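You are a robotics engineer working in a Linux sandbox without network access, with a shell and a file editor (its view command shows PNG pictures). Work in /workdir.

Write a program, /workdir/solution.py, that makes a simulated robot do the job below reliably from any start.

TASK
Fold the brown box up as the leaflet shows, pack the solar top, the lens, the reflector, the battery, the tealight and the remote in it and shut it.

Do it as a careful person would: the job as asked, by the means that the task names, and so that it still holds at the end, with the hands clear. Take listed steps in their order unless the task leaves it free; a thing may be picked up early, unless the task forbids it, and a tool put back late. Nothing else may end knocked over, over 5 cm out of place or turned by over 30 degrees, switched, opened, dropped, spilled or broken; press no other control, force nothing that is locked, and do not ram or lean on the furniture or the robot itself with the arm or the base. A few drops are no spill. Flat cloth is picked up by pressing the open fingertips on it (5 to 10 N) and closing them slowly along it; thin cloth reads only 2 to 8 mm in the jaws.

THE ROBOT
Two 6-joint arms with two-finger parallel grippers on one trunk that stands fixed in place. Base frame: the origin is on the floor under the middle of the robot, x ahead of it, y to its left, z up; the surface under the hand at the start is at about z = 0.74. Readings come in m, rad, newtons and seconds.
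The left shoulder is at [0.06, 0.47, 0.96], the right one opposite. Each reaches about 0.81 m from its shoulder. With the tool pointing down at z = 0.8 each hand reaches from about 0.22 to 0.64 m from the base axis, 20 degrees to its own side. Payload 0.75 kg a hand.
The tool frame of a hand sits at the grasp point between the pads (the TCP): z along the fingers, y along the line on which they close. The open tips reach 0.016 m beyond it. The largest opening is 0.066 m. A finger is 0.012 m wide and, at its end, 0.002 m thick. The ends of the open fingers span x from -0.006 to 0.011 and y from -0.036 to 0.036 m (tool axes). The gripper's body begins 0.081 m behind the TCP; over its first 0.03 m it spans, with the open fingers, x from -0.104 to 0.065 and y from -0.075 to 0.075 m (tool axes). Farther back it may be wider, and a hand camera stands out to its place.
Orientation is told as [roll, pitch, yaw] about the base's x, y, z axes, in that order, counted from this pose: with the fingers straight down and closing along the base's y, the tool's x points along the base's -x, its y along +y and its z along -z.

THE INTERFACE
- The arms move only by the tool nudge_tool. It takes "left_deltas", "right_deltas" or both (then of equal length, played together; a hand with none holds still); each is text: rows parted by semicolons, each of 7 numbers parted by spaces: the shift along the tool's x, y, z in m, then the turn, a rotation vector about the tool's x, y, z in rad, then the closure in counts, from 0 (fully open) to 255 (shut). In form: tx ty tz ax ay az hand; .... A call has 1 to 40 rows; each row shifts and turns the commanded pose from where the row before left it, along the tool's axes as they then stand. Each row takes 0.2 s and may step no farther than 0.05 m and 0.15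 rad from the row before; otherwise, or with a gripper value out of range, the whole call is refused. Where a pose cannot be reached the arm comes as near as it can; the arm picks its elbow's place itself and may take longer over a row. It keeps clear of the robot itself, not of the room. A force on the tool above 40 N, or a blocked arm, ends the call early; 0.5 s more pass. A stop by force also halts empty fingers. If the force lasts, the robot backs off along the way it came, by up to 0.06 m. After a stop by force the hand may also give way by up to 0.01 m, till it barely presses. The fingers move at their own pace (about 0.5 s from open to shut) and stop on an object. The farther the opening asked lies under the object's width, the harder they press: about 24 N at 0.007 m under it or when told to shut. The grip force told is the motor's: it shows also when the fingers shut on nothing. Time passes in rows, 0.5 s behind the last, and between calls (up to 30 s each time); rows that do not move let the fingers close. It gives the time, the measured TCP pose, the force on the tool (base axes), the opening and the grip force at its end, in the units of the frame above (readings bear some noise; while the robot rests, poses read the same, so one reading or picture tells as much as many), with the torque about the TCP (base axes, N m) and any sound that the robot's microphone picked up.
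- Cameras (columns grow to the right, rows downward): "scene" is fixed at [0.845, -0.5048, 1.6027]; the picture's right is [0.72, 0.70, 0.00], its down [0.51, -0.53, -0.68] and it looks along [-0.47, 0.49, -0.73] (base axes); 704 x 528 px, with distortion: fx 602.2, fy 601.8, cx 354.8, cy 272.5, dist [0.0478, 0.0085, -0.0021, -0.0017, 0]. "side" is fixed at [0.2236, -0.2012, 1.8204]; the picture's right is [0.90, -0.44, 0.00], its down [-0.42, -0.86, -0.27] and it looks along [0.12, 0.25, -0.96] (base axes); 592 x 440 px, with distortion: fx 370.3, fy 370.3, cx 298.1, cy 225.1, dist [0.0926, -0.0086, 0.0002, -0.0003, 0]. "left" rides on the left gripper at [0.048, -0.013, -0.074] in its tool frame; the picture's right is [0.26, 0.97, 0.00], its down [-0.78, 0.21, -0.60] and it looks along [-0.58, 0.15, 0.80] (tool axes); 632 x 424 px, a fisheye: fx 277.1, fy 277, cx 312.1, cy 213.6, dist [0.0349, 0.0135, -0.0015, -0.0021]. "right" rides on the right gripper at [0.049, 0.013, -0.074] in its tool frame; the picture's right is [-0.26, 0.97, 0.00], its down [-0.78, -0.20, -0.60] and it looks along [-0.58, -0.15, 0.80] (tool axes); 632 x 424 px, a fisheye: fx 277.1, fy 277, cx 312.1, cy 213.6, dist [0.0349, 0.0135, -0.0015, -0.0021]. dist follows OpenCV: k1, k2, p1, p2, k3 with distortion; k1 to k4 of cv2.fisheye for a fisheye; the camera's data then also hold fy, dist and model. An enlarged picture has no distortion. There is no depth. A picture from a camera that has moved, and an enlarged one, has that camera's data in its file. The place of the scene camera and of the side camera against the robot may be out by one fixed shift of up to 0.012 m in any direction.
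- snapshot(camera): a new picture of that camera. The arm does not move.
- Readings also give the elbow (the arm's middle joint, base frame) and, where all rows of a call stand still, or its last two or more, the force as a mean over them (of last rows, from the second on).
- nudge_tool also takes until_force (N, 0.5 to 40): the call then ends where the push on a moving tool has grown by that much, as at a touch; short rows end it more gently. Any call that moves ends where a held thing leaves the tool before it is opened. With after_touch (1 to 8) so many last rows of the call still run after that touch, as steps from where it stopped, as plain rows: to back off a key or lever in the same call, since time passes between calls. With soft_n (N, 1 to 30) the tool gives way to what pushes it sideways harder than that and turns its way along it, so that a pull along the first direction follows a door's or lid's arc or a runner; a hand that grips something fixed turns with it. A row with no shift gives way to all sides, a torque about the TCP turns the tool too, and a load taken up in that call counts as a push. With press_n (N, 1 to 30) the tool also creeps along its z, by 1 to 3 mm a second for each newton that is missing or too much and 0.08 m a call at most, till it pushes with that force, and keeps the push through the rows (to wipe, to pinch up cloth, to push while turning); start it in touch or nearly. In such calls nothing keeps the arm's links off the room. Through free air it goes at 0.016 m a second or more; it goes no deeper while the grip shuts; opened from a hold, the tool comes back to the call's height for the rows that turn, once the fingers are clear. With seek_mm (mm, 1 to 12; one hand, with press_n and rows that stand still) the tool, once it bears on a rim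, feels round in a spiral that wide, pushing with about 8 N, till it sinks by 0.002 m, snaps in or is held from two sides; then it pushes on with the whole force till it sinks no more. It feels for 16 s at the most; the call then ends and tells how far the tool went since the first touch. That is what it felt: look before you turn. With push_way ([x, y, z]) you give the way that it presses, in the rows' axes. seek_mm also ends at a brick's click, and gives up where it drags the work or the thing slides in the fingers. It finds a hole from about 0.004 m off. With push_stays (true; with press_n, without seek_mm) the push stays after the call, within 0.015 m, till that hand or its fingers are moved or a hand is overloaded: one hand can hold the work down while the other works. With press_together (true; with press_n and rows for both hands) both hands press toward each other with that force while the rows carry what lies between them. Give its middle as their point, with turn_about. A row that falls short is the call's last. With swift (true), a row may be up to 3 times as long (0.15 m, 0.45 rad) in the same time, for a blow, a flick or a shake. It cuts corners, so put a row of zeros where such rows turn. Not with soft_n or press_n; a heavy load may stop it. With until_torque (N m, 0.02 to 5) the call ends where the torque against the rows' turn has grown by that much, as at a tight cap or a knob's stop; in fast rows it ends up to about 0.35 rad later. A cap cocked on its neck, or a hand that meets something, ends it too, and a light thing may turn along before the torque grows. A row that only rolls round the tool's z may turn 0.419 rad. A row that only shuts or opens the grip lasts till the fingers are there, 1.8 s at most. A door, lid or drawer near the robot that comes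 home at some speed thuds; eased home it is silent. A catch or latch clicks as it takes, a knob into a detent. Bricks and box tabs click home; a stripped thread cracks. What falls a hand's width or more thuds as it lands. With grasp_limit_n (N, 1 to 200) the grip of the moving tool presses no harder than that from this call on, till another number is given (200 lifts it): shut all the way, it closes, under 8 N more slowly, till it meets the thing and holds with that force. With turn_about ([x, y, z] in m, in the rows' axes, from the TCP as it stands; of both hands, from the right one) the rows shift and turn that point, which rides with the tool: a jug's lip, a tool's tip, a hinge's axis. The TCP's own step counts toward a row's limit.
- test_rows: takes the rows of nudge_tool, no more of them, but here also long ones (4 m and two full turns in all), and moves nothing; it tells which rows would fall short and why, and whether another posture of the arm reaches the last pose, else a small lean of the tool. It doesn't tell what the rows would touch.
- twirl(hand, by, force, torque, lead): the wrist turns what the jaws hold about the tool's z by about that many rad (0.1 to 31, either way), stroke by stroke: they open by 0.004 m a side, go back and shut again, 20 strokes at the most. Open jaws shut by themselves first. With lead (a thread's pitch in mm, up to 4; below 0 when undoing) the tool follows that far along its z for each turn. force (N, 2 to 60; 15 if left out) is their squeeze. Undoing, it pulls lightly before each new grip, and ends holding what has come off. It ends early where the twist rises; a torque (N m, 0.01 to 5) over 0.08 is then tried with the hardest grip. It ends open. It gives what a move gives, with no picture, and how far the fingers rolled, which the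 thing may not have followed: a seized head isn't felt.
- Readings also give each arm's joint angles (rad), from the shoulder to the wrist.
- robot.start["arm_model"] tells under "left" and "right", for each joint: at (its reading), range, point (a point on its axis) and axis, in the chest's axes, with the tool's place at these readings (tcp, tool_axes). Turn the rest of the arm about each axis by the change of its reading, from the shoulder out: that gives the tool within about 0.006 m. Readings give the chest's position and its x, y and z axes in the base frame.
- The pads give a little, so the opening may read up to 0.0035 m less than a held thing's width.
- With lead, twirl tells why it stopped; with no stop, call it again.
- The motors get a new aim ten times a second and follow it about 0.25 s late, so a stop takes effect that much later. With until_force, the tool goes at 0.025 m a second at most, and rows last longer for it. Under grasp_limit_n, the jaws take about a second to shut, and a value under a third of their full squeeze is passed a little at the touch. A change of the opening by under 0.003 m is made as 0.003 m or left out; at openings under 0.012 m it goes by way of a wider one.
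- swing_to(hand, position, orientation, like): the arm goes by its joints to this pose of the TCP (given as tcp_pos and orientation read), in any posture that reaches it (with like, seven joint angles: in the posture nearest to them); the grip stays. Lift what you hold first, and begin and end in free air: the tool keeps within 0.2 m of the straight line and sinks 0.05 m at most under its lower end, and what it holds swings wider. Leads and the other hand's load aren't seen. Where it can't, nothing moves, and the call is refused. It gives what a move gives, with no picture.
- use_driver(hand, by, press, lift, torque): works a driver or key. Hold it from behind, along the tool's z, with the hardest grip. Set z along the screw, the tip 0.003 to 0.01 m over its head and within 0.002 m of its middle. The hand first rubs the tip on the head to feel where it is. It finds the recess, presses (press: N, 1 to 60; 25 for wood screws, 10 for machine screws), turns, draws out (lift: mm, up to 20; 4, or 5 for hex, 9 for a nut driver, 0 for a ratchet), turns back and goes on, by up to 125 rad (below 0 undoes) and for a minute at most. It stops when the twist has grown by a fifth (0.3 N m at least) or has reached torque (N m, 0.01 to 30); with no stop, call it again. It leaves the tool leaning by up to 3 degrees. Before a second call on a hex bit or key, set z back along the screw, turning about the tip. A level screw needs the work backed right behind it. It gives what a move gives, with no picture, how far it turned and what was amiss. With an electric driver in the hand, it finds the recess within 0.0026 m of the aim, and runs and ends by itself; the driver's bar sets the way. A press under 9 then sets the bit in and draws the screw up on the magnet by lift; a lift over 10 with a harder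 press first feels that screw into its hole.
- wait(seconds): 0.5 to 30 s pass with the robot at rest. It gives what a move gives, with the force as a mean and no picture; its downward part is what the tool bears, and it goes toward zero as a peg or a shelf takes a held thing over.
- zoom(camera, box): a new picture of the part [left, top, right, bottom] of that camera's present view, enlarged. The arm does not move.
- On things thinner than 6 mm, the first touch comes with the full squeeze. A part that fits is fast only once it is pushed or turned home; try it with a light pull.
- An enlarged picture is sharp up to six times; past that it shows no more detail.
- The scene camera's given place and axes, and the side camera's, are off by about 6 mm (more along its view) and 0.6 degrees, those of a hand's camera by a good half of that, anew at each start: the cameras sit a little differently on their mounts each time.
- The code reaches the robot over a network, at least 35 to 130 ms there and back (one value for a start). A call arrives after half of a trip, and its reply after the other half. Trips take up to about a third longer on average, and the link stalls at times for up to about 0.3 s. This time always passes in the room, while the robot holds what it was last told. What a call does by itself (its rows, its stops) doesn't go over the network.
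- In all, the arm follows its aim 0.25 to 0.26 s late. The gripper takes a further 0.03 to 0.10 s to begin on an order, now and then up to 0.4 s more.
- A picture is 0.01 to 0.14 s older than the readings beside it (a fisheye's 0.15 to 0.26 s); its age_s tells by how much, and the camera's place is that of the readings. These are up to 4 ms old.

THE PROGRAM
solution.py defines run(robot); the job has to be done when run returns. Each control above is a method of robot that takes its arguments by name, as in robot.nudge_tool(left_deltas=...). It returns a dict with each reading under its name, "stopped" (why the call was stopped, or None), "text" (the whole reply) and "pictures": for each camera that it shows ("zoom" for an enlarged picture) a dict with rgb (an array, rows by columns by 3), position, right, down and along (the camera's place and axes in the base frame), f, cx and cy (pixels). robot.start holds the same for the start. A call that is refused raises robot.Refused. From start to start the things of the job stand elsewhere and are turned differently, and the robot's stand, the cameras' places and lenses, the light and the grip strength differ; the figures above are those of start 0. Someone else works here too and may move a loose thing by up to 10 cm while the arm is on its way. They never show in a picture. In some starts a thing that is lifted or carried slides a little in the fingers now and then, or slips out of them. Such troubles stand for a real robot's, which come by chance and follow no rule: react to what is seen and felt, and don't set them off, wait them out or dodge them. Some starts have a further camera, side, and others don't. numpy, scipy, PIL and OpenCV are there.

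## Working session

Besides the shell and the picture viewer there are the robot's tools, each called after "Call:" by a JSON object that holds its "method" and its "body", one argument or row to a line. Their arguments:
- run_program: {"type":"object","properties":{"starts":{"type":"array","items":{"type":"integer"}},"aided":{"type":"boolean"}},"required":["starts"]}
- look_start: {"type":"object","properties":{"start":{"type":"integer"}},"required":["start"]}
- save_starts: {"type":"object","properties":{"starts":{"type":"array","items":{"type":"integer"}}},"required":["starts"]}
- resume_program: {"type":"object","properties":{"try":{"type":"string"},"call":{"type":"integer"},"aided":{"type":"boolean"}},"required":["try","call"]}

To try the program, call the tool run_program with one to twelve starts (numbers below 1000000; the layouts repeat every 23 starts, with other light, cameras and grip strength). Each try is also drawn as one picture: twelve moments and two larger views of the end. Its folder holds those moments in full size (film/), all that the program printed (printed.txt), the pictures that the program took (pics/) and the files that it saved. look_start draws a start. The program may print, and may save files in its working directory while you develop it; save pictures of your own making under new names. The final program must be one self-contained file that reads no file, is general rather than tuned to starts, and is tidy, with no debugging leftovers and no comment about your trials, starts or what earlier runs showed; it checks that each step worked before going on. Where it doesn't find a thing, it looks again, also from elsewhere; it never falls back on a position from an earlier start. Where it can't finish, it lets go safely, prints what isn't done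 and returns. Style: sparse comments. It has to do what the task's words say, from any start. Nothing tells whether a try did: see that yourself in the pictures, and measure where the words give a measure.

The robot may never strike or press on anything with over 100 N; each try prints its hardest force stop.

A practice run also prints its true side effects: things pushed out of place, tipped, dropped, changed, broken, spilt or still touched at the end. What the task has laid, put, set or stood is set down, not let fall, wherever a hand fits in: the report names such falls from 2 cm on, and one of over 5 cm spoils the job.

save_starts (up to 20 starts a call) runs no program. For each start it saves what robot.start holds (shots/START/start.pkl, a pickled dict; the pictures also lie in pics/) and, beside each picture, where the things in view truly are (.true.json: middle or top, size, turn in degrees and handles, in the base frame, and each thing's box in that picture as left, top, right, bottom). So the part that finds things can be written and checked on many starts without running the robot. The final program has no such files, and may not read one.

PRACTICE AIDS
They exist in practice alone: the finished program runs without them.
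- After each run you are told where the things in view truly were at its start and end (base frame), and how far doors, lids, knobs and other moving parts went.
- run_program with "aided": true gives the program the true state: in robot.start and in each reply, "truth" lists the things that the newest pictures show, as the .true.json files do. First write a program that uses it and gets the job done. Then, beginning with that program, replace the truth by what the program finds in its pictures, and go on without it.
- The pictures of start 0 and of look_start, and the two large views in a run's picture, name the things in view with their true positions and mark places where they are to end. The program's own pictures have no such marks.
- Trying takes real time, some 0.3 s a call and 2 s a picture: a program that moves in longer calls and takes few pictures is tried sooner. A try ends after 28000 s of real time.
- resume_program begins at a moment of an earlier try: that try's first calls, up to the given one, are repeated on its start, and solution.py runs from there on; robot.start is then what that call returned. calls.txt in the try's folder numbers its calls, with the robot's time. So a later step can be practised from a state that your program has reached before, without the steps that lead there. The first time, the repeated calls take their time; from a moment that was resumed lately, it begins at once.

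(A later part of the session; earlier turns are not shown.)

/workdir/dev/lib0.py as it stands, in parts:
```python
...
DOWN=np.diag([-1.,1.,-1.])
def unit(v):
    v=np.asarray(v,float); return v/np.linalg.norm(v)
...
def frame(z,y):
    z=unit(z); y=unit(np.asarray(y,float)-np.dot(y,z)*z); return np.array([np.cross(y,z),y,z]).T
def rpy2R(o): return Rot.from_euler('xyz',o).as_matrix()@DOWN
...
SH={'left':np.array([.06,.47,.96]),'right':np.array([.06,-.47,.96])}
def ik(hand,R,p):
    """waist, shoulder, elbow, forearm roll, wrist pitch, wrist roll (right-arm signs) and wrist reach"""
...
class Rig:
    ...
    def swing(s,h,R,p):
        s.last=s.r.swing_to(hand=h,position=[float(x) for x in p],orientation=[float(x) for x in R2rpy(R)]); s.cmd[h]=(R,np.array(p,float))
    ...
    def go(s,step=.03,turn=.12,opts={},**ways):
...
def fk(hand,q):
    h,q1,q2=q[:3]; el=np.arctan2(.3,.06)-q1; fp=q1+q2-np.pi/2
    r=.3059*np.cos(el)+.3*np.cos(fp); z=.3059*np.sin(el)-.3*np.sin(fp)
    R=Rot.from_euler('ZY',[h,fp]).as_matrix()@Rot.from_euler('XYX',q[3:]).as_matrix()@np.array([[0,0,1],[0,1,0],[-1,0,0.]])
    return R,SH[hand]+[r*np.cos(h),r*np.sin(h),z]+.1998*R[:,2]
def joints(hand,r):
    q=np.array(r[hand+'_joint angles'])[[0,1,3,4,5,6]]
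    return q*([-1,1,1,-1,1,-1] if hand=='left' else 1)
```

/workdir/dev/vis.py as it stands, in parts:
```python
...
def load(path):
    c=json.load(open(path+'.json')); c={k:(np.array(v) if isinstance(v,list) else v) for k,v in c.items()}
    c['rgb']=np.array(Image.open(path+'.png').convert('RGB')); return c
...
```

View /workdir/start0/pics/000_scene.png

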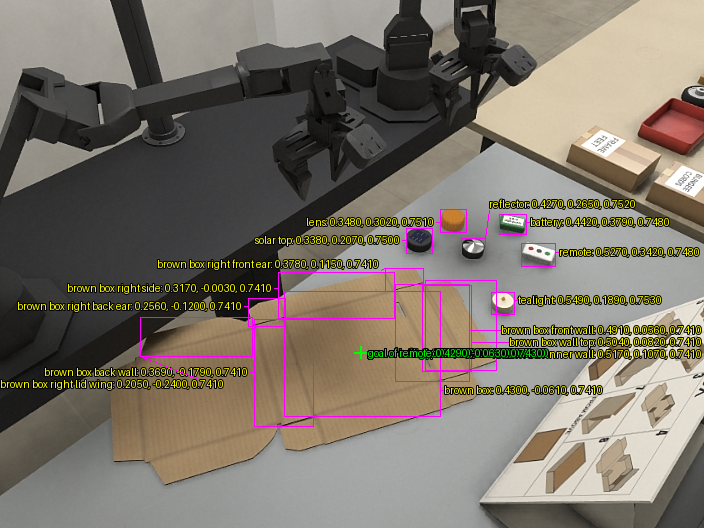

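```bash
cd /workdir/dev; cat e_cal2.py an_cal2.py e6.py vis.py; python3 -c "
import pickle
s=pickle.load(open('../shots/7/start.pkl','rb'))
m=s['arm_model']
for h in m:
    print(h, m[h] if not isinstance(m[h],dict) else {k:v for k,v in m[h].items()})
print([k for k in s])
"
```

```text
def run(robot):
    g=Rig(robot); rng=np.random.default_rng(1); data=[]
    b=robot.start['truth'][0]
    g.swing('right',DOWN,[.3,-.45,1.0])
    for h in ('left','right'):
        sg=1 if h=='left' else -1; k=0
        while k<18:
            p=np.array([rng.uniform(.3,.5),sg*rng.uniform(-.05,.15)-(0.08 if h=='right' else 0),rng.uniform(.84,.94)])
            z=unit([rng.uniform(-.3,.6),-sg*rng.uniform(-.3,.9),-1]); yaw=np.radians(-sg*rng.uniform(-60,140))
            R=frame(z,[-np.sin(yaw),np.cos(yaw),0])
            q,d=ik(h,R,p)
            if q is None or d>.585 or abs(q[4])<.3 or q[4]>2: continue
            look=R@[-.58,.15*sg,.8]; c=p+R@[.048,0,-.074]
            if look@unit(np.array([.43,-.08,.74])-c)<.72: continue
            g.go(**{h:[(R,p)]},step=.03,turn=.1); g.last=robot.wait(seconds=1.0)
            cam=g.shot(h); k+=1
            data.append((h,cam,{a:v for a,v in g.last.items() if a!='pictures'},g.cmd[h]))
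        g.go(**{h:[(DOWN,[.3,sg*.45,1.0])]},step=.045)
    pickle.dump((b,robot.start['arm_model'],data),open('cal.pkl','wb'))
from lib0 import *
from scipy.optimize import least_squares
np.set_printoptions(linewidth=200,suppress=True,precision=2)
model,out=pickle.load(open('/tmp/cal_out.pkl','rb'))
IDX=[0,1,3,4,5,6]
def fk(h,q):
    m=model[h]; R=np.eye(3); t=np.array([0,0,.96]); ax=[];pt=[]
    for k,j in enumerate(IDX):
        a=unit(m['axis'][j]); c=np.array(m['point'][j]); ax.append(R@a); pt.append(R@c+t)
        Rj=Rot.from_rotvec(a*(q[k]-m['at'][j])).as_matrix(); t=t+R@(c-Rj@c); R=R@Rj
    return R@np.array(m['tool_axes']).T,R@np.array(m['tcp'])+t,np.array(ax),np.array(pt)
for h in ('left','right'):
    D=[o for o in out if o[0]==h]
    E=[];Js=[];Q=[];G=[];Rs=[]
    for _,q,R,p,Rc,pc,Rt,pt_,n,cmd,rd in D:
        q=q[IDX]; Rf,pf,ax,pt=fk(h,q)
        Rw=Rt@Rc.T; e=np.r_[Rw@(p-pc)+pt_-p,Rot.from_matrix(Rw).as_rotvec()]
        J=np.vstack([np.cross(ax,p-pt).T,ax.T]); E.append(e);Js.append(J);Q.append(q);Rs.append((R,p,pc))
        ms=[(0.8,(pt[1]+pt[2])/2,1),(0.9,(pt[2]+pt[4])/2,2),(0.8,pt[4]+0.1*R[:,2]-0.01*R[:,0],5)]
        G.append([sum(m*np.cross(c-pt[k],[0,0,-9.8])@ax[k] for m,c,j in ms if j>=k) for k in range(6)])
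    E=np.array(E);Js=np.array(Js);Q=np.array(Q);G=np.array(G)
    dirn=np.sign(np.diff(Q,axis=0,prepend=Q[:1]))
    W=np.array([1e3]*3+[57.3*3]*3)
    def design(i,parts):
        R,p,pc=Rs[i]; cols=[]
        if 'off' in parts: cols.append(Js[i]*0.03)
        if 'grav' in parts: cols.append(Js[i]*G[i]*0.01)
        if 'sg' in parts: cols.append(Js[i]*np.tanh(G[i]/0.1)*0.01)
        if 'dir' in parts: cols.append(Js[i]*dirn[i]*0.02)
        if 'eye' in parts: cols.append(np.vstack([np.hstack([R*0.003,np.cross(R.T,p-pc).T*0.006]),np.hstack([np.zeros((3,3)),R*0.006])]))
        if 'base' in parts: cols.append(np.vstack([np.hstack([np.eye(3)*0.003,np.cross(np.eye(3),p-SH[h]).T*0.005]),np.hstack([np.zeros((3,3)),np.eye(3)*0.005])]))
        return np.hstack(cols)*W[:,None]
    for parts in (['off'],['off','eye'],['off','eye','base'],['off','grav','eye','base'],['off','sg','eye','base'],['off','dir','eye','base'],['off','dir','grav','sg','eye','base']):
        A=np.vstack([design(i,parts) for i in range(len(D))]); y=(E*W).ravel()
        x=np.linalg.solve(A.T@A+np.eye(A.shape[1]),A.T@y); r=(y-A@x).reshape(-1,6)
        print(h,parts,'rms',np.sqrt((r**2).mean(0))/[1,1,1,3,3,3]); 
    print(x.reshape(-1,6))
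    A=np.vstack([design(i,['off','eye','base']) for i in range(len(D))]); x=np.linalg.solve(A.T@A+np.eye(A.shape[1]),A.T@y); r=(y-A@x).reshape(-1,6)
    for i in range(len(D)):
        Jw=Js[i]*W[:,None]
        print(np.degrees(np.linalg.solve(Jw.T@Jw+np.eye(6)*1e3,Jw.T@r[i])),dirn[i].astype(int),Q[i])
def run(robot):
    g=Exp(robot)
    RL=frame([-.2,.45,-.87],[-1,0,0])
    g.swing('right',DOWN,[.4,-.45,.9])
    g.swing('left',*g.W('left',RL,[0,-.08,.07])); g.locate('left')
    g.go(left=[g.W('left',RL,[0,-.08,.02],120),g.W('left',RL,[0,-.08,-.008])],step=.007); g.T('left','hold')
    h='right'
    for k,(tilt,dz,push) in enumerate(((50,0,.02),(50,-.006,.025),(56,-.003,.025),(15,0,.012),(30,0,.012))):
        R=rot([1,0,0],-tilt)@frame([0,0,-1],[0,1,0]); F=TIP+[0,.033,0]
        if ik(h,*g.W(h,R,[0,.41,0],point=F))[0] is None: print('far')
        w=lambda y,z: g.W(h,R,[0,y,z],point=F)
        if k==0: g.swing(h,*w(.43,.09))
        else: g.go(right=[w(.43,.07)])
        g.sync(); g.locate(h)
        g.go(right=[w(.411,.012)],step=.015)
        e=g.read(h)[1]-g.cmd[h][1]; g.B[h]=(g.B[h][0],g.B[h][1]-[e[0],e[1],0])
        g.go(right=[w(.411,dz)],step=.004); g.T(h,f'tilt {tilt} down')
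        g.go(right=[w(.411-push/2,dz)],step=.003); g.T(h,f' in')
        g.go(right=[w(.411-push,dz)],step=.003); g.T(h,f' in')
        g.shot(h)
        g.go(right=[w(.411-push,.018)],step=.002); g.T(h,f' up')
        g.go(right=[w(.43,.018)],step=.015)
import numpy as np, cv2, pickle, json
def project(cam,P):
    P=np.asarray(P,float)-np.asarray(cam['position'])
    X=P@np.asarray(cam['right']);Y=P@np.asarray(cam['down']);Z=P@np.asarray(cam['along'])
    m=cam.get('model'); f=cam['f']; fy=cam.get('fy',f)
    if m=='fisheye':
        r=np.hypot(X,Y)+1e-12; th=np.arctan2(r,Z); k=cam['dist']
        td=th*(1+k[0]*th**2+k[1]*th**4+k[2]*th**6+k[3]*th**8)
        x=X/r*td;y=Y/r*td
    else:
        x=X/Z;y=Y/Z
        if m=='radial':
            k1,k2,p1,p2,k3=cam['dist']; r2=x*x+y*y; g=1+k1*r2+k2*r2**2+k3*r2**3
            x,y=x*g+2*p1*x*y+p2*(r2+2*x*x), y*g+p1*(r2+2*y*y)+2*p2*x*y
    return np.stack([f*x+cam['cx'],fy*y+cam['cy']],-1)
def top(cam,x0=0.0,x1=0.95,y0=-0.65,y1=0.65,res=0.002,z=0.74):
    xs=np.arange(x1,x0,-res); ys=np.arange(y1,y0,-res)
    X,Y=np.meshgrid(xs,ys,indexing='ij')
    uv=project(cam,np.stack([X,Y,np.full_like(X,z)],-1)).astype(np.float32)
    return cv2.remap(cam['rgb'],uv[...,0],uv[...,1],cv2.INTER_LINEAR)
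from PIL import Image
def load(path):
    c=json.load(open(path+'.json')); c={k:(np.array(v) if isinstance(v,list) else v) for k,v in c.items()}
    c['rgb']=np.array(Image.open(path+'.png').convert('RGB')); return c
def boxview(cam,cx,cy,yaw,x0=-0.18,x1=0.18,y0=-0.25,y1=0.44,res=0.0004,z=0.743):
    ys=np.arange(y0,y1,res); xs=np.arange(x0,x1,res)
    X,Y=np.meshgrid(xs,ys,indexing='ij'); c,s=np.cos(yaw),np.sin(yaw)
    uv=project(cam,np.stack([cx+c*X-s*Y,cy+s*X+c*Y,np.full_like(X,z)],-1)).astype(np.float32)
    return cv2.remap(cam['rgb'],uv[...,0],uv[...,1],cv2.INTER_CUBIC)
left {'at': [0.45012, 0.06545, 0.0, 1.72665, 0.0014, 1.36467, 0.44733], 'range': [[-3.05433, 3.05433], [-1.81514, 1.22173], [0.0, 0.0], [0.03491, 3.10669], [-3.05433, 3.05433], [-1.8326, 2.19911], [-3.05433, 3.05433]], 'point': [[0.06, 0.47, -0.048], [0.06, 0.47, 0.0], [0.06, 0.47, 0.0], [0.1312, 0.4356, 0.2955], [0.3068, 0.3507, 0.2516], [0.3947, 0.3083, 0.2296], [0.3932, 0.3088, 0.1249]], 'axis': [[0.0, 0.0, -1.0], [0.4351, 0.9004, 0.0], [0.0, 0.0, 0.0], [0.4351, 0.9004, 0.0], [-0.8784, 0.4245, 0.2195], [0.4349, 0.9005, -0.0013], [0.0142, -0.0054, 0.9999]], 'slides': [False, False, False, False, False, False, False], 'tcp': [0.3919, 0.3093, 0.0299], 'tool_axes': [[-0.9999, 0.0017, 0.0134], [0.0018, 1.0, 0.0054], [-0.0134, 0.0054, -0.9999]]}
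right {'at': [1.12818, 0.79657, 0.0, 0.40701, 0.00035, 1.95617, 1.1219], 'range': [[-3.05433, 3.05433], [-1.81514, 1.22173], [0.0, 0.0], [0.03491, 3.10669], [-3.05433, 3.05433], [-1.8326, 2.19911], [-3.05433, 3.05433]], 'point': [[0.06, -0.47, -0.0481], [0.06, -0.47, 0.0], [0.06, -0.47, 0.0], [0.1697, -0.2386, 0.1672], [0.2496, -0.0699, 0.239], [0.2896, 0.0145, 0.2749], [0.2887, 0.0128, 0.1702]], 'axis': [[0.0, 0.0, 1.0], [-0.9037, 0.4282, 0.0], [0.0, 0.0, 0.0], [-0.9037, 0.4282, 0.0], [0.3997, 0.8434, 0.359], [-0.9037, 0.4281, 0.0004], [-0.0081, -0.0163, -0.9998]], 'slides': [False, False, False, False, False, False, False], 'tcp': [0.288, 0.0112, 0.0752], 'tool_axes': [[-1.0, -0.0056, 0.0074], [-0.0057, 0.9999, -0.0162], [-0.0073, -0.0162, -0.9998]]}
['stopped', 'text', 'clock', 'left_tcp_pos', 'left_orientation', 'left_ft_force', 'left_ft_torque', 'left_finger_gap', 'left_finger_force', 'left_joint angles', 'left_elbow', 'right_tcp_pos', 'right_orientation', 'right_ft_force', 'right_ft_torque', 'right_finger_gap', 'right_finger_force', 'right_joint angles', 'right_elbow', 'chest position', 'chest axes', 'pictures', 'arm_model']
```

```bash
cd /workdir/dev; cat > e_id.py <<'E'
def run(robot):
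    g=Rig(robot); rng=np.random.default_rng(2); data=[]
    g.swing('right',DOWN,[.3,-.4,1.0]); g.swing('left',DOWN,[.3,.4,1.0])
    for k in range(16):
        tg={}
        for h in SH:
            sg=1 if h=='left' else -1
            while 1:
                p=np.array([rng.uniform(.25,.52),sg*rng.uniform(.12,.4),rng.uniform(.86,.98)])
                z=unit([rng.uniform(-.4,.5),-sg*rng.uniform(-.3,.6),-1]); yaw=np.radians(-sg*rng.uniform(-30,100))
                R=frame(z,[-np.sin(yaw),np.cos(yaw),0]); q,d=ik(h,R,p)
                if q is not None and d<.585 and .4<q[4]<2: break
            tg[h]=[(R,p)]
        g.go(**tg,step=.03,turn=.1)
        data.append(('big',dict(g.last),dict(g.cmd)))
        if k%4==0:
            g.last=robot.wait(seconds=1); data.append(('wait',dict(g.last),dict(g.cmd)))
        d={h:rng.normal(size=6) for h in SH}
        for i in range(8):
            if i in (3,6): d={h:-d[h]*rng.uniform(.5,1.5) for h in SH}
            tg={}
            for h in SH:
                q=ik(h,*g.cmd[h])[0]+d[h]*[.004,.012,.008,.004,.004,.004]; tg[h]=[fk(h,q)]
            g.go(**tg); data.append(('small',dict(g.last),dict(g.cmd)))
    pickle.dump((robot.start['arm_model'],data),open('id.pkl','wb'))
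E
cat lib0.py e_id.py > ../solution.py
```

```text
(no output)
```

Call:
{"method": "run_program", "body": {
  "starts": [7,30,55],
  "aided": true
}}

```text
start 7: the program ran to its end; ended at 155 s after 150 calls; force stops 0; side effects: none; picture: runs/015_start7/film.png
truly, at the start (base frame, m): brown box middle [0.462, -0.051, 0.741], turned -179.0 degrees; solar top middle [0.328, 0.237, 0.75], turned 12.0 degrees; brown box inside top [0.462, -0.053, 0.743], turned -179.0 degrees; lens middle [0.311, 0.319, 0.751], turned 13.0 degrees; reflector middle [0.423, 0.219, 0.752], turned 0.0 degrees; battery middle [0.46, 0.361, 0.748], turned 7.0 degrees; tealight middle [0.532, 0.234, 0.753], turned 45.0 degrees; remote middle [0.632, 0.242, 0.748], turned 14.0 degrees; brown box right front ear middle [0.332, 0.079, 0.741], turned to -0.0 degrees (shut 90.0, open 0.0); brown box right side middle [0.335, -0.054, 0.741], turned to 0.0 degrees (shut 90.0, open 0.0); brown box inner wall middle [0.458, 0.138, 0.741], turned to 0.0 degrees (shut 90.0, open 0.0); brown box wall top middle [0.459, 0.11, 0.741], turned to -0.0 degrees (shut 90.0, open 0.0); brown box front wall middle [0.459, 0.081, 0.741], turned to -0.0 degrees (shut 90.0, open 0.0); brown box right back ear middle [0.337, -0.185, 0.741], turned to 0.0 degrees (shut 90.0, open 0.0); brown box left front ear middle [0.586, 0.084, 0.741], turned to -0.0 degrees (shut 90.0, open 0.0); brown box back wall middle [0.464, -0.184, 0.741], turned to -0.0 degrees (shut 90.0, open 0.0)
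truly, at the end (base frame, m): brown box middle [0.462, -0.051, 0.741], turned -179.0 degrees; solar top middle [0.328, 0.237, 0.75], turned 12.0 degrees; brown box inside top [0.462, -0.053, 0.743], turned -179.0 degrees; lens middle [0.311, 0.319, 0.751], turned 13.0 degrees; reflector middle [0.423, 0.219, 0.752], turned 0.0 degrees; battery middle [0.46, 0.361, 0.748], turned 7.0 degrees; tealight middle [0.532, 0.234, 0.753], turned 45.0 degrees; remote middle [0.632, 0.242, 0.748], turned 14.0 degrees; brown box right back ear middle [0.337, -0.185, 0.741], turned to 0.0 degrees (shut 90.0, open 0.0); brown box right side middle [0.335, -0.054, 0.741], turned to 0.0 degrees (shut 90.0, open 0.0); brown box inner wall middle [0.458, 0.138, 0.741], turned to 0.0 degrees (shut 90.0, open 0.0); brown box wall top middle [0.459, 0.11, 0.741], turned to -0.0 degrees (shut 90.0, open 0.0); brown box back wall middle [0.464, -0.184, 0.741], turned to -0.0 degrees (shut 90.0, open 0.0); brown box right lid wing middle [0.35, -0.316, 0.741], turned to 0.0 degrees (shut 90.0, open 0.0); brown box front wall middle [0.459, 0.081, 0.741], turned to -0.0 degrees (shut 90.0, open 0.0); brown box left front ear middle [0.586, 0.084, 0.741], turned to -0.0 degrees (shut 90.0, open 0.0)
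truly, parts that move: brown box right front ear turns from 90 (shut) to 0 (open) degrees: -0 at the start, -0 to -0 on the way, -0 at the end; brown box right side turns from 90 (shut) to 0 (open) degrees: 0 at the start, 0 to 0 on the way, 0 at the end; brown box inner wall turns from 90 (shut) to 0 (open) degrees: 0 at the start, 0 to 0 on the way, 0 at the end; brown box wall top turns from 90 (shut) to 0 (open) degrees: -0 at the start, -0 to -0 on the way, -0 at the end; brown box front wall turns from 90 (shut) to 0 (open) degrees: -0 at the start, -0 to -0 on the way, -0 at the end; brown box right back ear turns from 90 (shut) to 0 (open) degrees: 0 at the start, 0 to 0 on the way, 0 at the end; brown box left front ear turns from 90 (shut) to 0 (open) degrees: -0 at the start, -0 to -0 on the way, -0 at the end; brown box back wall turns from 90 (shut) to 0 (open) degrees: -0 at the start, -0 to -0 on the way, -0 at the end

start 30: the program ran to its end; ended at 156 s after 150 calls; force stops 0; side effects: none; picture: runs/015_start30/film.png
truly, at the start (base frame, m): brown box middle [0.462, -0.051, 0.741], turned -179.0 degrees; solar top middle [0.328, 0.237, 0.75], turned 12.0 degrees; brown box inside top [0.462, -0.053, 0.743], turned -179.0 degrees; lens middle [0.311, 0.319, 0.751], turned 13.0 degrees; reflector middle [0.423, 0.219, 0.752], turned 0.0 degrees; battery middle [0.46, 0.361, 0.748], turned 7.0 degrees; tealight middle [0.532, 0.234, 0.753], turned 45.0 degrees; remote middle [0.632, 0.242, 0.748], turned 14.0 degrees; brown box right side middle [0.335, -0.054, 0.741], turned to 0.0 degrees (shut 90.0, open 0.0); brown box right front ear middle [0.332, 0.079, 0.741], turned to -0.0 degrees (shut 90.0, open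 0.0); brown box right back ear middle [0.337, -0.185, 0.741], turned to 0.0 degrees (shut 90.0, open 0.0); brown box front wall middle [0.459, 0.081, 0.741], turned to -0.0 degrees (shut 90.0, open 0.0); brown box back wall middle [0.464, -0.184, 0.741], turned to -0.0 degrees (shut 90.0, open 0.0); brown box wall top middle [0.459, 0.11, 0.741], turned to -0.0 degrees (shut 90.0, open 0.0); stock carton middle [0.485, 0.645, 0.765], turned -91.0 degrees; brown box inner wall middle [0.458, 0.138, 0.741], turned to 0.0 degrees (shut 90.0, open 0.0)
truly, at the end (base frame, m): brown box middle [0.462, -0.051, 0.741], turned -179.0 degrees; solar top middle [0.328, 0.237, 0.75], turned 12.0 degrees; brown box inside top [0.462, -0.053, 0.743], turned -179.0 degrees; lens middle [0.311, 0.319, 0.751], turned 13.0 degrees; reflector middle [0.423, 0.219, 0.752], turned 0.0 degrees; battery middle [0.46, 0.361, 0.748], turned 7.0 degrees; tealight middle [0.532, 0.234, 0.753], turned 45.0 degrees; remote middle [0.632, 0.242, 0.748], turned 14.0 degrees; brown box right back ear middle [0.337, -0.185, 0.741], turned to 0.0 degrees (shut 90.0, open 0.0); brown box right side middle [0.335, -0.054, 0.741], turned to 0.0 degrees (shut 90.0, open 0.0); brown box inner wall middle [0.458, 0.138, 0.741], turned to 0.0 degrees (shut 90.0, open 0.0); brown box wall top middle [0.459, 0.11, 0.741], turned to -0.0 degrees (shut 90.0, open 0.0); brown box back wall middle [0.464, -0.184, 0.741], turned to -0.0 degrees (shut 90.0, open 0.0); brown box front wall middle [0.459, 0.081, 0.741], turned to -0.0 degrees (shut 90.0, open 0.0); brown box right lid wing middle [0.35, -0.316, 0.741], turned to 0.0 degrees (shut 90.0, open 0.0); brown box left front ear middle [0.586, 0.084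, 0.741], turned to -0.0 degrees (shut 90.0, open 0.0)
truly, parts that move: brown box right side turns from 90 (shut) to 0 (open) degrees: 0 at the start, 0 to 0 on the way, 0 at the end; brown box right front ear turns from 90 (shut) to 0 (open) degrees: -0 at the start, -0 to -0 on the way, -0 at the end; brown box right back ear turns from 90 (shut) to 0 (open) degrees: 0 at the start, 0 to 0 on the way, 0 at the end; brown box front wall turns from 90 (shut) to 0 (open) degrees: -0 at the start, -0 to -0 on the way, -0 at the end; brown box back wall turns from 90 (shut) to 0 (open) degrees: -0 at the start, -0 to -0 on the way, -0 at the end; brown box wall top turns from 90 (shut) to 0 (open) degrees: -0 at the start, -0 to -0 on the way, -0 at the end; brown box inner wall turns from 90 (shut) to 0 (open) degrees: 0 at the start, 0 to 0 on the way, 0 at the end; brown box right lid wing turns from 90 (shut) to 0 (open) degrees: 0 at the start, 0 to 0 on the way, 0 at the end

start 55: the program ran to its end; ended at 153 s after 150 calls; force stops 0; side effects: none; picture: runs/015_start55/film.png
truly, at the start (base frame, m): brown box middle [0.409, -0.054, 0.741], turned 161.0 degrees; solar top middle [0.319, 0.25, 0.75], turned 31.0 degrees; brown box inside top [0.409, -0.056, 0.743], turned 161.0 degrees; lens middle [0.34, 0.389, 0.751], turned -17.0 degrees; reflector middle [0.54, 0.197, 0.752], turned 15.0 degrees; battery middle [0.459, 0.392, 0.748], turned -10.0 degrees; tealight middle [0.477, 0.296, 0.753], turned 32.0 degrees; remote middle [0.587, 0.371, 0.748], turned -4.0 degrees; brown box right side middle [0.289, -0.013, 0.741], turned to 0.0 degrees (shut 90.0, open 0.0); brown box right front ear middle [0.331, 0.112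, 0.741], turned to -0.0 degrees (shut 90.0, open 0.0); brown box right back ear middle [0.247, -0.138, 0.741], turned to 0.0 degrees (shut 90.0, open 0.0); brown box front wall middle [0.452, 0.071, 0.741], turned to -0.0 degrees (shut 90.0, open 0.0); brown box wall top middle [0.461, 0.099, 0.741], turned to -0.0 degrees (shut 90.0, open 0.0); brown box back wall middle [0.367, -0.179, 0.741], turned to -0.0 degrees (shut 90.0, open 0.0); brown box inner wall middle [0.47, 0.125, 0.741], turned to 0.0 degrees (shut 90.0, open 0.0); brown box left side middle [0.53, -0.095, 0.741], turned to 0.0 degrees (shut 90.0, open 0.0)
truly, at the end (base frame, m): brown box middle [0.409, -0.054, 0.741], turned 161.0 degrees; solar top middle [0.319, 0.25, 0.75], turned 31.0 degrees; brown box inside top [0.409, -0.056, 0.743], turned 161.0 degrees; lens middle [0.34, 0.389, 0.751], turned -17.0 degrees; reflector middle [0.54, 0.197, 0.752], turned 15.0 degrees; battery middle [0.459, 0.392, 0.748], turned -10.0 degrees; tealight middle [0.477, 0.296, 0.753], turned 32.0 degrees; remote middle [0.587, 0.371, 0.748], turned -4.0 degrees; brown box right back ear middle [0.247, -0.138, 0.741], turned to 0.0 degrees (shut 90.0, open 0.0); brown box back wall middle [0.367, -0.179, 0.741], turned to -0.0 degrees (shut 90.0, open 0.0); brown box inner wall middle [0.47, 0.125, 0.741], turned to 0.0 degrees (shut 90.0, open 0.0); brown box right side middle [0.289, -0.013, 0.741], turned to 0.0 degrees (shut 90.0, open 0.0); brown box wall top middle [0.461, 0.099, 0.741], turned to -0.0 degrees (shut 90.0, open 0.0); brown box right lid wing middle [0.214, -0.265, 0.741], turned to 0.0 degrees (shut 90.0, open 0.0); brown box lid middle [0.326, -0.3, 0.741], turned to 0.0 degrees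 (shut 90.0, open 0.0); brown box front wall middle [0.452, 0.071, 0.741], turned to -0.0 degrees (shut 90.0, open 0.0)
truly, parts that move: brown box right side turns from 90 (shut) to 0 (open) degrees: 0 at the start, 0 to 0 on the way, 0 at the end; brown box right front ear turns from 90 (shut) to 0 (open) degrees: -0 at the start, -0 to -0 on the way, -0 at the end; brown box right back ear turns from 90 (shut) to 0 (open) degrees: 0 at the start, 0 to 0 on the way, 0 at the end; brown box front wall turns from 90 (shut) to 0 (open) degrees: -0 at the start, -0 to -0 on the way, -0 at the end; brown box wall top turns from 90 (shut) to 0 (open) degrees: -0 at the start, -0 to -0 on the way, -0 at the end; brown box back wall turns from 90 (shut) to 0 (open) degrees: -0 at the start, -0 to -0 on the way, -0 at the end; brown box inner wall turns from 90 (shut) to 0 (open) degrees: 0 at the start, 0 to 0 on the way, 0 at the end; brown box left side turns from 90 (shut) to 0 (open) degrees: 0 at the start, 0 to 0 on the way, 0 at the end
```

```bash
cd /workdir/dev; cat > an_id.py <<'E'
from lib0 import *
from scipy.optimize import least_squares
import matplotlib
E
python3 -c "import matplotlib" 2>&1; cat > an_id.py <<'E'
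from lib0 import *
from scipy.optimize import least_squares
np.set_printoptions(linewidth=200,suppress=True,precision=1)
def grav(h,q):
    el=np.arctan2(.3,.06)-q[1]; fp=q[1]+q[2]-np.pi/2
    R,p=fk(h,q); u=np.array([np.cos(q[0]),np.sin(q[0]),0])
    a=.3059*np.cos(el); b=.3*np.cos(fp); c=R[:,2]@u
    return a,b,c
for s in (7,30,55):
    model,data=pickle.load(open(f'../runs/015_start{s}/id.pkl','rb'))
    for h in SH:
        Qc=np.array([ik(h,*d[2][h])[0] for d in data]); Qm=np.array([joints(h,d[1]) for d in data])
        Qr=np.array([ik(h,rpy2R(d[1][h+'_orientation']),np.array(d[1][h+'_tcp_pos']))[0] for d in data])
        if s==7 and h=='right':
            print('ik(read)-joints',1000*(Qr-Qm).mean(0),1000*(Qr-Qm).std(0))
            for i in range(1,40): print(data[i][0][:3],'dcmd',1000*(Qc[i]-Qc[i-1]),'err',1000*(Qr[i]-Qc[i]),'F',data[i][1][h+'_ft_force'])
        G=np.array([grav(h,q) for q in Qr]); out=[]
        for j in range(6):
            X=np.c_[np.ones(len(G)),G] if j in(1,2) else np.ones((len(G),1))
            def sim(x):
                w=x[0]; S=X@x[1:]; pr=[]
                for i in range(1,len(Qc)): pr.append(np.clip(Qr[i-1,j],Qc[i,j]+S[i]-w,Qc[i,j]+S[i]+w))
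                return 1000*(np.array(pr)-Qr[1:,j])
            r=least_squares(sim,np.r_[.003,np.zeros(X.shape[1])]+1e-4,loss='soft_l1'); out.append(f'{1000*r.x} rms {sim(r.x).std():.1f}')
        print(s,h,' | '.join(out))
E
python3 an_id.py
```

```text
Traceback (most recent call last):
  File "<string>", line 1, in <module>
    import matplotlib
ModuleNotFoundError: No module named 'matplotlib'
7 left [ 3.4 -1.5] rms 1.7 | [ 12.2  21.   25.1 -36.3  -6.6] rms 4.1 | [ 6.6 -2.3 -5.3 41.9  3.2] rms 3.0 | [4.2 3.4] rms 4.1 | [ 4.4 -0.2] rms 3.3 | [ 3.6 -3.1] rms 4.5
ik(read)-joints [-0.  -1.7  1.9 -0.2 -0.6  0.7] [0.8 0.8 1.1 1.4 1.2 1.6]
wai dcmd [0. 0. 0. 0. 0. 0.] err [ -4.6   3.2  16.9  12.    4.2 -10. ] F [-4.0, -6.0, 1.6]
sma dcmd [  0.5 -10.7   6.7   0.8   1.3   1.6] err [ -5.3  13.1  10.2  10.8   1.5 -10.8] F [1.7, 1.3, -0.3]
sma dcmd [  0.5 -10.7   6.7   0.8   1.3   1.6] err [ -6.   23.    4.9  10.6  -2.2 -11.1] F [5.2, 6.4, -2.2]
sma dcmd [  0.5 -10.7   6.7   0.8   1.3   1.6] err [ -6.   26.4  -0.8  10.1   1.9 -11.7] F [6.3, 9.0, -4.5]
sma dcmd [-0.7 15.2 -9.6 -1.1 -1.9 -2.3] err [-4.2 10.4 10.   8.1  2.6 -6.4] F [2.6, 2.7, 0.1]
sma dcmd [-0.7 15.2 -9.6 -1.1 -1.9 -2.3] err [-3.4 -0.2 16.8  8.9  3.5 -4.7] F [-4.7, -7.3, 0.4]
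sma dcmd [-0.7 15.2 -9.6 -1.1 -1.9 -2.3] err [-3.6  1.1 19.4 11.6 -1.7 -4.8] F [-4.5, -7.4, 1.2]
sma dcmd [  0.9 -18.2  11.4   1.3   2.2   2.8] err [-4.1 19.5  7.3  9.  -1.6 -6.2] F [0.6, 0.4, -3.9]
sma dcmd [  0.9 -18.2  11.4   1.3   2.2   2.8] err [-4.5 26.   1.2  7.3 -1.8 -7.8] F [6.9, 9.3, -4.0]
big dcmd [ -549.3    34.4   -92.    540.9    89.1 -1570.1] err [  2.1   0.9  22.8  -2.8 -11.7   2.8] F [-9.0, -3.2, -0.8]
sma dcmd [ -0.9  15.9 -15.    4.5   4.1  -5.7] err [-1.5  3.7 17.7  4.1 -2.5 -8.8] F [-8.4, -2.6, 0.4]
sma dcmd [ -0.9  15.9 -15.    4.5   4.1  -5.7] err [-0.2  1.2 19.  -1.  -5.2 -2.9] F [-9.9, -4.1, 0.3]
sma dcmd [ -0.9  15.9 -15.    4.5   4.1  -5.7] err [ 0.2  1.5 19.4 -3.2 -8.1  0.8] F [-9.0, -4.1, 0.4]
sma dcmd [  1.3 -21.2  20.   -6.   -5.5   7.6] err [-0.1 26.6 -0.9 -0.4  1.7 -2. ] F [9.2, 4.4, -1.2]
sma dcmd [  1.3 -21.2  20.   -6.   -5.5   7.6] err [-1.6 30.1 -2.2 -2.1  4.6 -3.6] F [11.3, 4.1, -1.6]
sma dcmd [  1.3 -21.2  20.   -6.   -5.5   7.6] err [ -3.2  28.6   0.    4.    2.2 -10.1] F [11.8, 3.6, -1.5]
sma dcmd [ -1.8  31.3 -29.5   8.9   8.1 -11.2] err [-0.5  1.7 18.7 -6.8 -5.7  4.6] F [-8.0, -3.0, 0.1]
sma dcmd [ -1.8  31.3 -29.5   8.9   8.1 -11.2] err [ 1.6  3.5 15.  -3.7  0.6 -1.8] F [-9.0, -3.8, 0.2]
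big dcmd [ 476.9  289.7 -285.9 -943.3  216.  1063.1] err [-3.3  5.7 15.2  5.8 -7.1 -8.2] F [-6.0, -8.3, 0.8]
sma dcmd [  1.9  -0.9 -10.   -3.5   7.1   1.4] err [-2.7  7.8 15.9  3.5 -4.6 -4.2] F [-6.9, -8.3, -0.5]
sma dcmd [  1.9  -0.9 -10.   -3.5   7.1   1.4] err [-3.5  8.  12.7  3.8 -1.4 -6.3] F [-7.4, -9.6, 1.1]
sma dcmd [  1.9  -0.9 -10.   -3.5   7.1   1.4] err [-5.3  8.7 14.4  3.7 -6.  -2.4] F [-1.5, -2.9, 1.9]
sma dcmd [-1.5  0.7  8.   2.8 -5.6 -1.1] err [-2.5  8.2  6.3  0.4 -0.3  1.4] F [-1.2, -1.1, 2.4]
sma dcmd [-1.5  0.7  8.   2.8 -5.6 -1.1] err [-1.3  7.5 -1.   0.4  3.7 -2.3] F [2.1, 1.7, 3.6]
sma dcmd [-1.5  0.7  8.   2.8 -5.6 -1.1] err [ 0.7  8.  -2.4 -2.7  5.3 -0.7] F [1.7, 2.7, 4.2]
sma dcmd [  2.   -0.9 -10.3  -3.6   7.2   1.4] err [-0.7  9.9  9.1  3.1  0.1 -1.4] F [-4.2, -6.3, 1.3]
sma dcmd [  2.   -0.9 -10.3  -3.6   7.2   1.4] err [-3.7 11.2 11.7  6.2 -1.8 -5.7] F [-6.9, -8.2, 0.2]
big dcmd [-505.3  354.6 -751.5  632.2  714.3 -533.9] err [ 0.3  4.9 13.5 -7.9 -5.7  4.8] F [-17.4, -7.2, -0.8]
sma dcmd [-6.3 -3.2  3.2  3.6  2.6  9.8] err [ 5.9 18.  -1.3 -4.   5.1  0.8] F [-15.0, -6.4, -1.8]
sma dcmd [-6.3 -3.2  3.2  3.6  2.6  9.8] err [ 4.5 20.9 -6.7 -4.3  5.  -4.6] F [4.9, 0.8, 0.3]
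sma dcmd [-6.3 -3.2  3.2  3.6  2.6  9.8] err [ 4.7 23.6 -4.  -3.7  4.1 -3.9] F [12.6, 5.5, 1.9]
sma dcmd [  8.    4.   -4.1  -4.6  -3.3 -12.5] err [-4.7 19.5 -5.   2.2  9.5  7.9] F [-18.6, -7.6, -2.3]
sma dcmd [  8.    4.   -4.1  -4.6  -3.3 -12.5] err [-1.9 16.2  3.1  0.4  1.3  8.3] F [6.2, 2.4, 1.4]
sma dcmd [  8.    4.   -4.1  -4.6  -3.3 -12.5] err [-2.9 11.7  7.9  0.   5.   5.4] F [-16.2, -7.2, -0.8]
sma dcmd [-5.5 -2.7  2.8  3.2  2.3  8.6] err [ 2.4 14.   6.1 -2.9 -1.  -1.9] F [9.7, 3.5, 2.9]
sma dcmd [-5.5 -2.7  2.8  3.2  2.3  8.6] err [ 5.1 17.5 -0.  -4.5  5.5  2. ] F [-16.1, -6.8, -2.7]
big dcmd [-127.5 -233.1  518.   114.3 -474.7 -303. ] err [ 2.3 36.7 -1.7 -6.1  5.4  8.6] F [18.0, 3.8, -4.4]
wai dcmd [0. 0. 0. 0. 0. 0.] err [ 2.2 35.1  0.5 -5.6  3.4  9.9] F [15.2, 5.2, -4.3]
sma dcmd [-5.4 -7.1 -0.7  2.8  5.3 -3.2] err [ 4.5 38.4  0.4 -4.   0.5  5. ] F [12.0, 4.1, -4.9]
7 right [3.9 0.3] rms 1.3 | [12.3  7.3 44.2 14.8 -1.7] rms 3.2 | [ 7.8 -8.3  6.5 48.   6.4] rms 3.0 | [ 3. -1.] rms 3.8 | [3.2 0.5] rms 3.3 | [4.4 1. ] rms 4.6
30 left [ 3.6 -1.3] rms 2.0 | [ 11.7  14.9  38.1 -20.9   1.8] rms 3.7 | [ 7.   6.1 -6.5 10.9 -6.7] rms 2.8 | [5.  4.9] rms 4.2 | [3.7 0.7] rms 2.8 | [ 6.  -4.9] rms 4.9
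30 right [3.  0.8] rms 1.5 | [ 11.  -11.1  45.6  83.5   6. ] rms 3.1 | [  6.6  11.8  -6.3 -29.4   3.1] rms 3.1 | [ 3.3 -1.4] rms 3.5 | [4.4 1.7] rms 3.5 | [2.9 2. ] rms 4.5
55 left [ 3.2 -1.9] rms 2.4 | [11.7 10.6 33.9 -4.2  5.2] rms 3.7 | [ 8.1 -2.  17.5 36.6 -0.6] rms 3.1 | [4.2 3.9] rms 4.3 | [ 4.8 -1.4] rms 3.6 | [ 3.6 -5.4] rms 5.3
55 right [4.3 1.3] rms 1.8 | [12.6 -8.7 64.1 65.8  9.6] rms 3.5 | [  9.7  16.3 -31.5 -29.9  -6.5] rms 4.0 | [ 3.4 -2.3] rms 3.5 | [2.9 2.4] rms 4.2 | [4.2 1.9] rms 5.4
```

```bash
cd /workdir/dev; cat > an_id2.py <<'E'
from lib0 import *
np.set_printoptions(linewidth=200,suppress=True,precision=1)
model,data=pickle.load(open(f'../runs/015_start7/id.pkl','rb'))
h='right'
Qc=np.array([ik(h,*d[2][h])[0] for d in data]); Qm=np.array([joints(h,d[1]) for d in data])
Qr=np.array([ik(h,rpy2R(d[1][h+'_orientation']),np.array(d[1][h+'_tcp_pos']))[0] for d in data])
for i in list(range(0,10))+list(range(37,47))+[74,75,76,111,112,113]: print(data[i][0][:3],round(data[i][1]['clock'],2),'dcmd',1000*(Qc[i]-Qc[i-1]),'dqm',np.round(1000*(Qm[i]-Qm[i-1])),'dqr',1000*(Qr[i]-Qr[i-1]))
print(data[5][1]['text'])
E
python3 an_id2.py
```

```text
big 6.9 dcmd [ 141.    86.1   10.5 -357.5  -32.3  386.9] dqm [ 134.   63.   33. -342.  -24.  379.] dqr [ 135.4   64.    31.3 -346.2  -23.5  381.1]
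wai 8.4 dcmd [0. 0. 0. 0. 0. 0.] dqm [0. 0. 0. 0. 0. 0.] dqr [-0.5 -0.2 -0.2  1.4 -1.5 -1.5]
sma 9.2 dcmd [  0.5 -10.7   6.7   0.8   1.3   1.6] dqm [ 2.  0. -2. -1. -4.  2.] dqr [-0.2 -0.8 -0.  -0.4 -1.4  0.8]
sma 9.9 dcmd [  0.5 -10.7   6.7   0.8   1.3   1.6] dqm [0. 0. 2. 0. 0. 2.] dqr [-0.2 -0.8  1.5  0.5 -2.4  1.4]
sma 10.7 dcmd [  0.5 -10.7   6.7   0.8   1.3   1.6] dqm [ 0. -9.  4. -2.  2.  3.] dqr [ 0.5 -7.4  1.   0.3  5.5  1. ]
sma 11.5 dcmd [-0.7 15.2 -9.6 -1.1 -1.9 -2.3] dqm [ 0. -2.  0.  0.  0.  0.] dqr [ 1.1 -0.7  1.3 -3.1 -1.2  2.9]
sma 12.2 dcmd [-0.7 15.2 -9.6 -1.1 -1.9 -2.3] dqm [ 0.  5. -4.  0.  0. -2.] dqr [ 0.1  4.7 -2.8 -0.3 -1.  -0.6]
sma 13.0 dcmd [-0.7 15.2 -9.6 -1.1 -1.9 -2.3] dqm [ 0. 16. -5.  0. -9.  0.] dqr [-1.  16.5 -7.   1.7 -7.  -2.4]
sma 13.7 dcmd [  0.9 -18.2  11.4   1.3   2.2   2.8] dqm [ 0.  0. -2. -2.  2.  0.] dqr [ 0.4  0.2 -0.6 -1.3  2.3  1.3]
sma 14.5 dcmd [  0.9 -18.2  11.4   1.3   2.2   2.8] dqm [  1. -10.   4.   0.   5.   4.] dqr [  0.5 -11.7   5.3  -0.5   2.1   1.2]
big 42.7 dcmd [-127.5 -233.1  518.   114.3 -474.7 -303. ] dqm [-129. -215.  516.  113. -476. -295.] dqr [-130.3 -213.9  516.3  112.6 -474.8 -296.3]
wai 44.3 dcmd [0. 0. 0. 0. 0. 0.] dqm [0. 0. 2. 0. 0. 0.] dqr [-0.1 -1.6  2.2  0.5 -2.   1.2]
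sma 45.0 dcmd [-5.4 -7.1 -0.7  2.8  5.3 -3.2] dqm [-4. -4.  0.  5.  1. -7.] dqr [-3.1 -3.7 -0.8  4.4  2.4 -8.1]
sma 45.8 dcmd [-5.4 -7.1 -0.7  2.8  5.3 -3.2] dqm [-7. -5.  0.  2. 14.  0.] dqr [-5.8 -3.2 -2.5  1.5 15.5  0.3]
sma 46.5 dcmd [-5.4 -7.1 -0.7  2.8  5.3 -3.2] dqm [ -3. -12.   0.   0.  -3.  -5.] dqr [ -3.2 -12.2   0.7  -0.5  -4.5  -4.6]
sma 47.3 dcmd [ 4.3  5.6  0.6 -2.2 -4.2  2.6] dqm [ 0.  0.  0.  0. -2.  0.] dqr [-0.1  0.8 -1.9 -0.1  1.   0.2]
sma 48.3 dcmd [ 4.3  5.6  0.6 -2.2 -4.2  2.6] dqm [ 0.  0.  2.  0. -9.  0.] dqr [ -0.   -1.8   4.9  -0.3 -11.1  -2.2]
sma 49.0 dcmd [ 4.3  5.6  0.6 -2.2 -4.2  2.6] dqm [3. 0. 0. 0. 0. 0.] dqr [ 2.4  0.3 -0.9 -0.   1.1  1.8]
sma 49.8 dcmd [-2.1 -2.8 -0.3  1.1  2.1 -1.3] dqm [0. 0. 0. 0. 0. 0.] dqr [ 0.2  0.1 -0.2  0.   0.   0.2]
sma 50.5 dcmd [-2.1 -2.8 -0.3  1.1  2.1 -1.3] dqm [0. 0. 0. 0. 0. 0.] dqr [ 0.  -0.3  0.6  0.  -0.3 -0. ]
big 81.7 dcmd [ 242.   247.7 -300.   -19.4  227.7  356.1] dqm [ 239.  247. -286.  -23.  217.  351.] dqr [ 237.4  247.4 -288.1  -19.7  217.2  347.8]
wai 83.2 dcmd [0. 0. 0. 0. 0. 0.] dqm [ 0.  0. -2.  0.  0.  0.] dqr [ 1.  -0.1 -0.  -3.  -0.9  3.1]
sma 83.9 dcmd [ -3.  -15.4 -12.7   2.1   0.4   0.6] dqm [ -1.   0. -14.  12.   5.  -2.] dqr [ -2.8   0.8 -15.2  11.7   5.8  -1.5]
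big 118.2 dcmd [   7.9  471.6 -714.2    9.6 1020.1  129.8] dqm [   7.  452. -711.    5. 1014.  131.] dqr [   6.6  452.4 -711.3    3.6 1013.7  129.9]
wai 119.7 dcmd [0. 0. 0. 0. 0. 0.] dqm [ 0.  0. -1.  0.  0.  0.] dqr [ 0.2  0.3 -0.5  0.   0.2  0.2]
sma 120.4 dcmd [-1.5  3.3  8.7 -4.9  5.8  4.8] dqm [ 0. 10. -4. -2. 16.  3.] dqr [-0.1 11.7 -6.7 -2.  16.9  2.7]
clock: 11.5
left_tcp_pos: [0.3166, 0.2063, 0.9545]
left_orientation: [-0.377, -0.063, -1.124]
left_ft_force: [7.3, -4.7, -0.4]
left_ft_torque: [0.07, 0.11, -0.02]
left_finger_gap: 0.0661
left_finger_force: 0.1
left_joint angles: [0.609, 0.161, 0.0, 1.773, 0.365, 1.363, -0.632]
left_elbow: [0.1479, 0.409, 1.2472]
right_tcp_pos: [0.2964, -0.142, 0.8891]
right_orientation: [0.216, -0.136, -0.186]
right_ft_force: [2.6, 2.7, 0.1]
right_ft_torque: [-0.17, 0.23, -0.08]
right_finger_gap: 0.0661
right_finger_force: 0.1
right_joint angles: [0.962, 0.15, 0.0, 2.004, -0.047, 0.735, 1.164]
right_elbow: [0.1192, -0.3849, 1.248]
left joints allow a turn about the tool's z of: [2.269, -3.665]
right joints allow a turn about the tool's z of: [1.745, -4.189]
chest position: [-0.0001, 0.0001, 0.9601]
chest axes: [[1.0, 0.0, 0.0], [0.0, 1.0, 0.0], [0.0, 0.0, 1.0]]
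```

```bash
cd /workdir/dev; cat an_cal.py; ls /tmp/cal_out.pkl || python3 an_cal.py >/dev/null; python3 an_cal2.py | grep -v '^\[ *-\?[0-9].*\] \[' | head -40; cat fit0.py | tail -22
```

```text
import sys
from fit0 import *
from lib0 import *
from scipy.optimize import least_squares
np.set_printoptions(linewidth=200,suppress=True)
b,model,data=pickle.load(open(sys.argv[1],'rb'))
P,N=outline()
R0=Rot.from_euler('z',b['yaw'],degrees=True).as_matrix(); t0=np.array([*b['centre'][:2],0.74])
out=[]
for h,cam,rd,cmd in data:
    Rb,tb,ok,r,tgt=fit(cam,R0,t0,P,N,spans=(30,25,20,12,6,3,3))
    Rw=R0@Rb.T; tw=t0-Rw@tb
    R=rpy2R(rd[h+'_orientation']); p=np.array(rd[h+'_tcp_pos'])
    Rc,pc=campose(cam)
    print(h,ok.sum(),(abs(r)<1).sum(),'rot',np.round(Rot.from_matrix(Rw).as_rotvec(degrees=True),1),'tool',np.round(R.T@Rot.from_matrix(Rw).as_rotvec(degrees=True),1),'err',np.round(1000*(Rw@p+tw-p),1),'off',np.round(1000*(p-cmd[1]),0))
    out.append((h,np.array(rd[h+'_joint angles']),R,p,Rc,pc,Rw@Rc,Rw@pc+tw,(abs(r)<1).sum(),cmd,rd))
pickle.dump((model,out),open('/tmp/cal_out.pkl','wb'))
/tmp/cal_out.pkl
left ['off'] rms [3.23 3.06 1.49 0.42 0.54 0.39]
left ['off', 'eye'] rms [1.57 2.01 1.11 0.39 0.36 0.35]
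left ['off', 'eye', 'base'] rms [1.09 0.78 0.88 0.13 0.25 0.08]
left ['off', 'grav', 'eye', 'base'] rms [1.03 0.79 0.86 0.15 0.25 0.07]
left ['off', 'sg', 'eye', 'base'] rms [1.08 0.77 0.88 0.14 0.25 0.07]
left ['off', 'dir', 'eye', 'base'] rms [1.02 0.76 0.85 0.15 0.26 0.08]
left ['off', 'dir', 'grav', 'sg', 'eye', 'base'] rms [0.96 0.73 0.81 0.16 0.26 0.07]
[[-0.1   0.04 -0.34  0.03  1.81  0.24]
 [ 0.   -0.02  0.46 -0.04 -0.   -0.02]
 [ 0.    0.01 -0.11 -0.14 -0.12 -0.19]
 [-0.03 -0.04 -0.   -0.01 -0.05  0.03]
 [-1.18  0.16  1.5   0.47 -1.61 -0.03]
 [ 3.62  0.27  0.93  0.42  0.37  0.02]]
right ['off'] rms [1.74 2.12 1.83 0.53 0.25 0.08]
right ['off', 'eye'] rms [1.15 1.55 1.29 0.59 0.19 0.09]
right ['off', 'eye', 'base'] rms [0.95 1.42 1.35 0.52 0.2  0.11]
right ['off', 'grav', 'eye', 'base'] rms [0.9  1.35 1.3  0.52 0.22 0.11]
right ['off', 'sg', 'eye', 'base'] rms [0.94 1.39 1.35 0.52 0.21 0.12]
right ['off', 'dir', 'eye', 'base'] rms [0.88 1.36 1.22 0.53 0.18 0.12]
right ['off', 'dir', 'grav', 'sg', 'eye', 'base'] rms [0.85 1.32 1.22 0.53 0.2  0.12]
[[ 0.13 -0.41  0.13 -0.45 -0.14  0.86]
 [ 0.    0.03  0.09  0.01 -0.29 -0.01]
 [ 0.   -0.14  0.04 -0.05 -0.09 -0.08]
 [-0.05  0.05 -0.01 -0.01 -0.02  0.05]
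 [-0.66  0.7  -0.9  -0.4   0.27  0.1 ]
 [ 0.34  0.73 -1.48  0.51  1.    0.02]]
            dR=Rot.from_rotvec(dx[3:]).as_matrix(); Rb=dR@Rb; tb=dR@(tb-c0)+c0+dx[:3]
    return Rb,tb,ok,r,tgt
def campose(cam): return np.array([cam['right'],cam['down'],cam['along']]).T, np.array(cam['position'])
if __name__=='__main__':
    import sys,glob
    P,N=outline(); ims=[]
    for i in range(12):
        s=pickle.load(open(f'../shots/{i}/start.pkl','rb'))
        b=json.load(open(f'../shots/{i}/pics/000_scene.true.json'))['things'][0]
        R0=Rot.from_euler('z',b['yaw'],degrees=True).as_matrix(); t0=np.array([*b['centre'][:2],0.74])
        for c in ('right','scene'):
            cam=s['pictures'][c]
            Rb,tb,ok,r,tgt=fit(cam,R0,t0,P,N,spans=(30,25,20,12,6,3,3))
            Rw=R0@Rb.T; tw=t0-Rw@tb   # believed -> true
            tcp=np.array(s['right_tcp_pos']) if c=='right' else t0
            print(i,c,ok.sum(),(abs(r)<1).sum(),np.round(np.median(abs(r)),2),'rot',np.round(Rot.from_matrix(Rw).as_rotvec(degrees=True),1),'err mm',np.round(1000*(Rw@tcp+tw-tcp),1))
            if c=='right':
                im=cam['rgb'].copy()
                for u in project(cam,P@R0.T+t0): cv2.circle(im,tuple(np.round(u).astype(int)),1,(255,0,0),-1)
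                for u in project(cam,P@Rb.T+tb): cv2.circle(im,tuple(np.round(u).astype(int)),1,(0,255,0),-1)
                ims.append(im)
    Image.fromarray(np.vstack([np.hstack(ims[0:2]),np.hstack(ims[2:4])])).save('/tmp/a.png')
```

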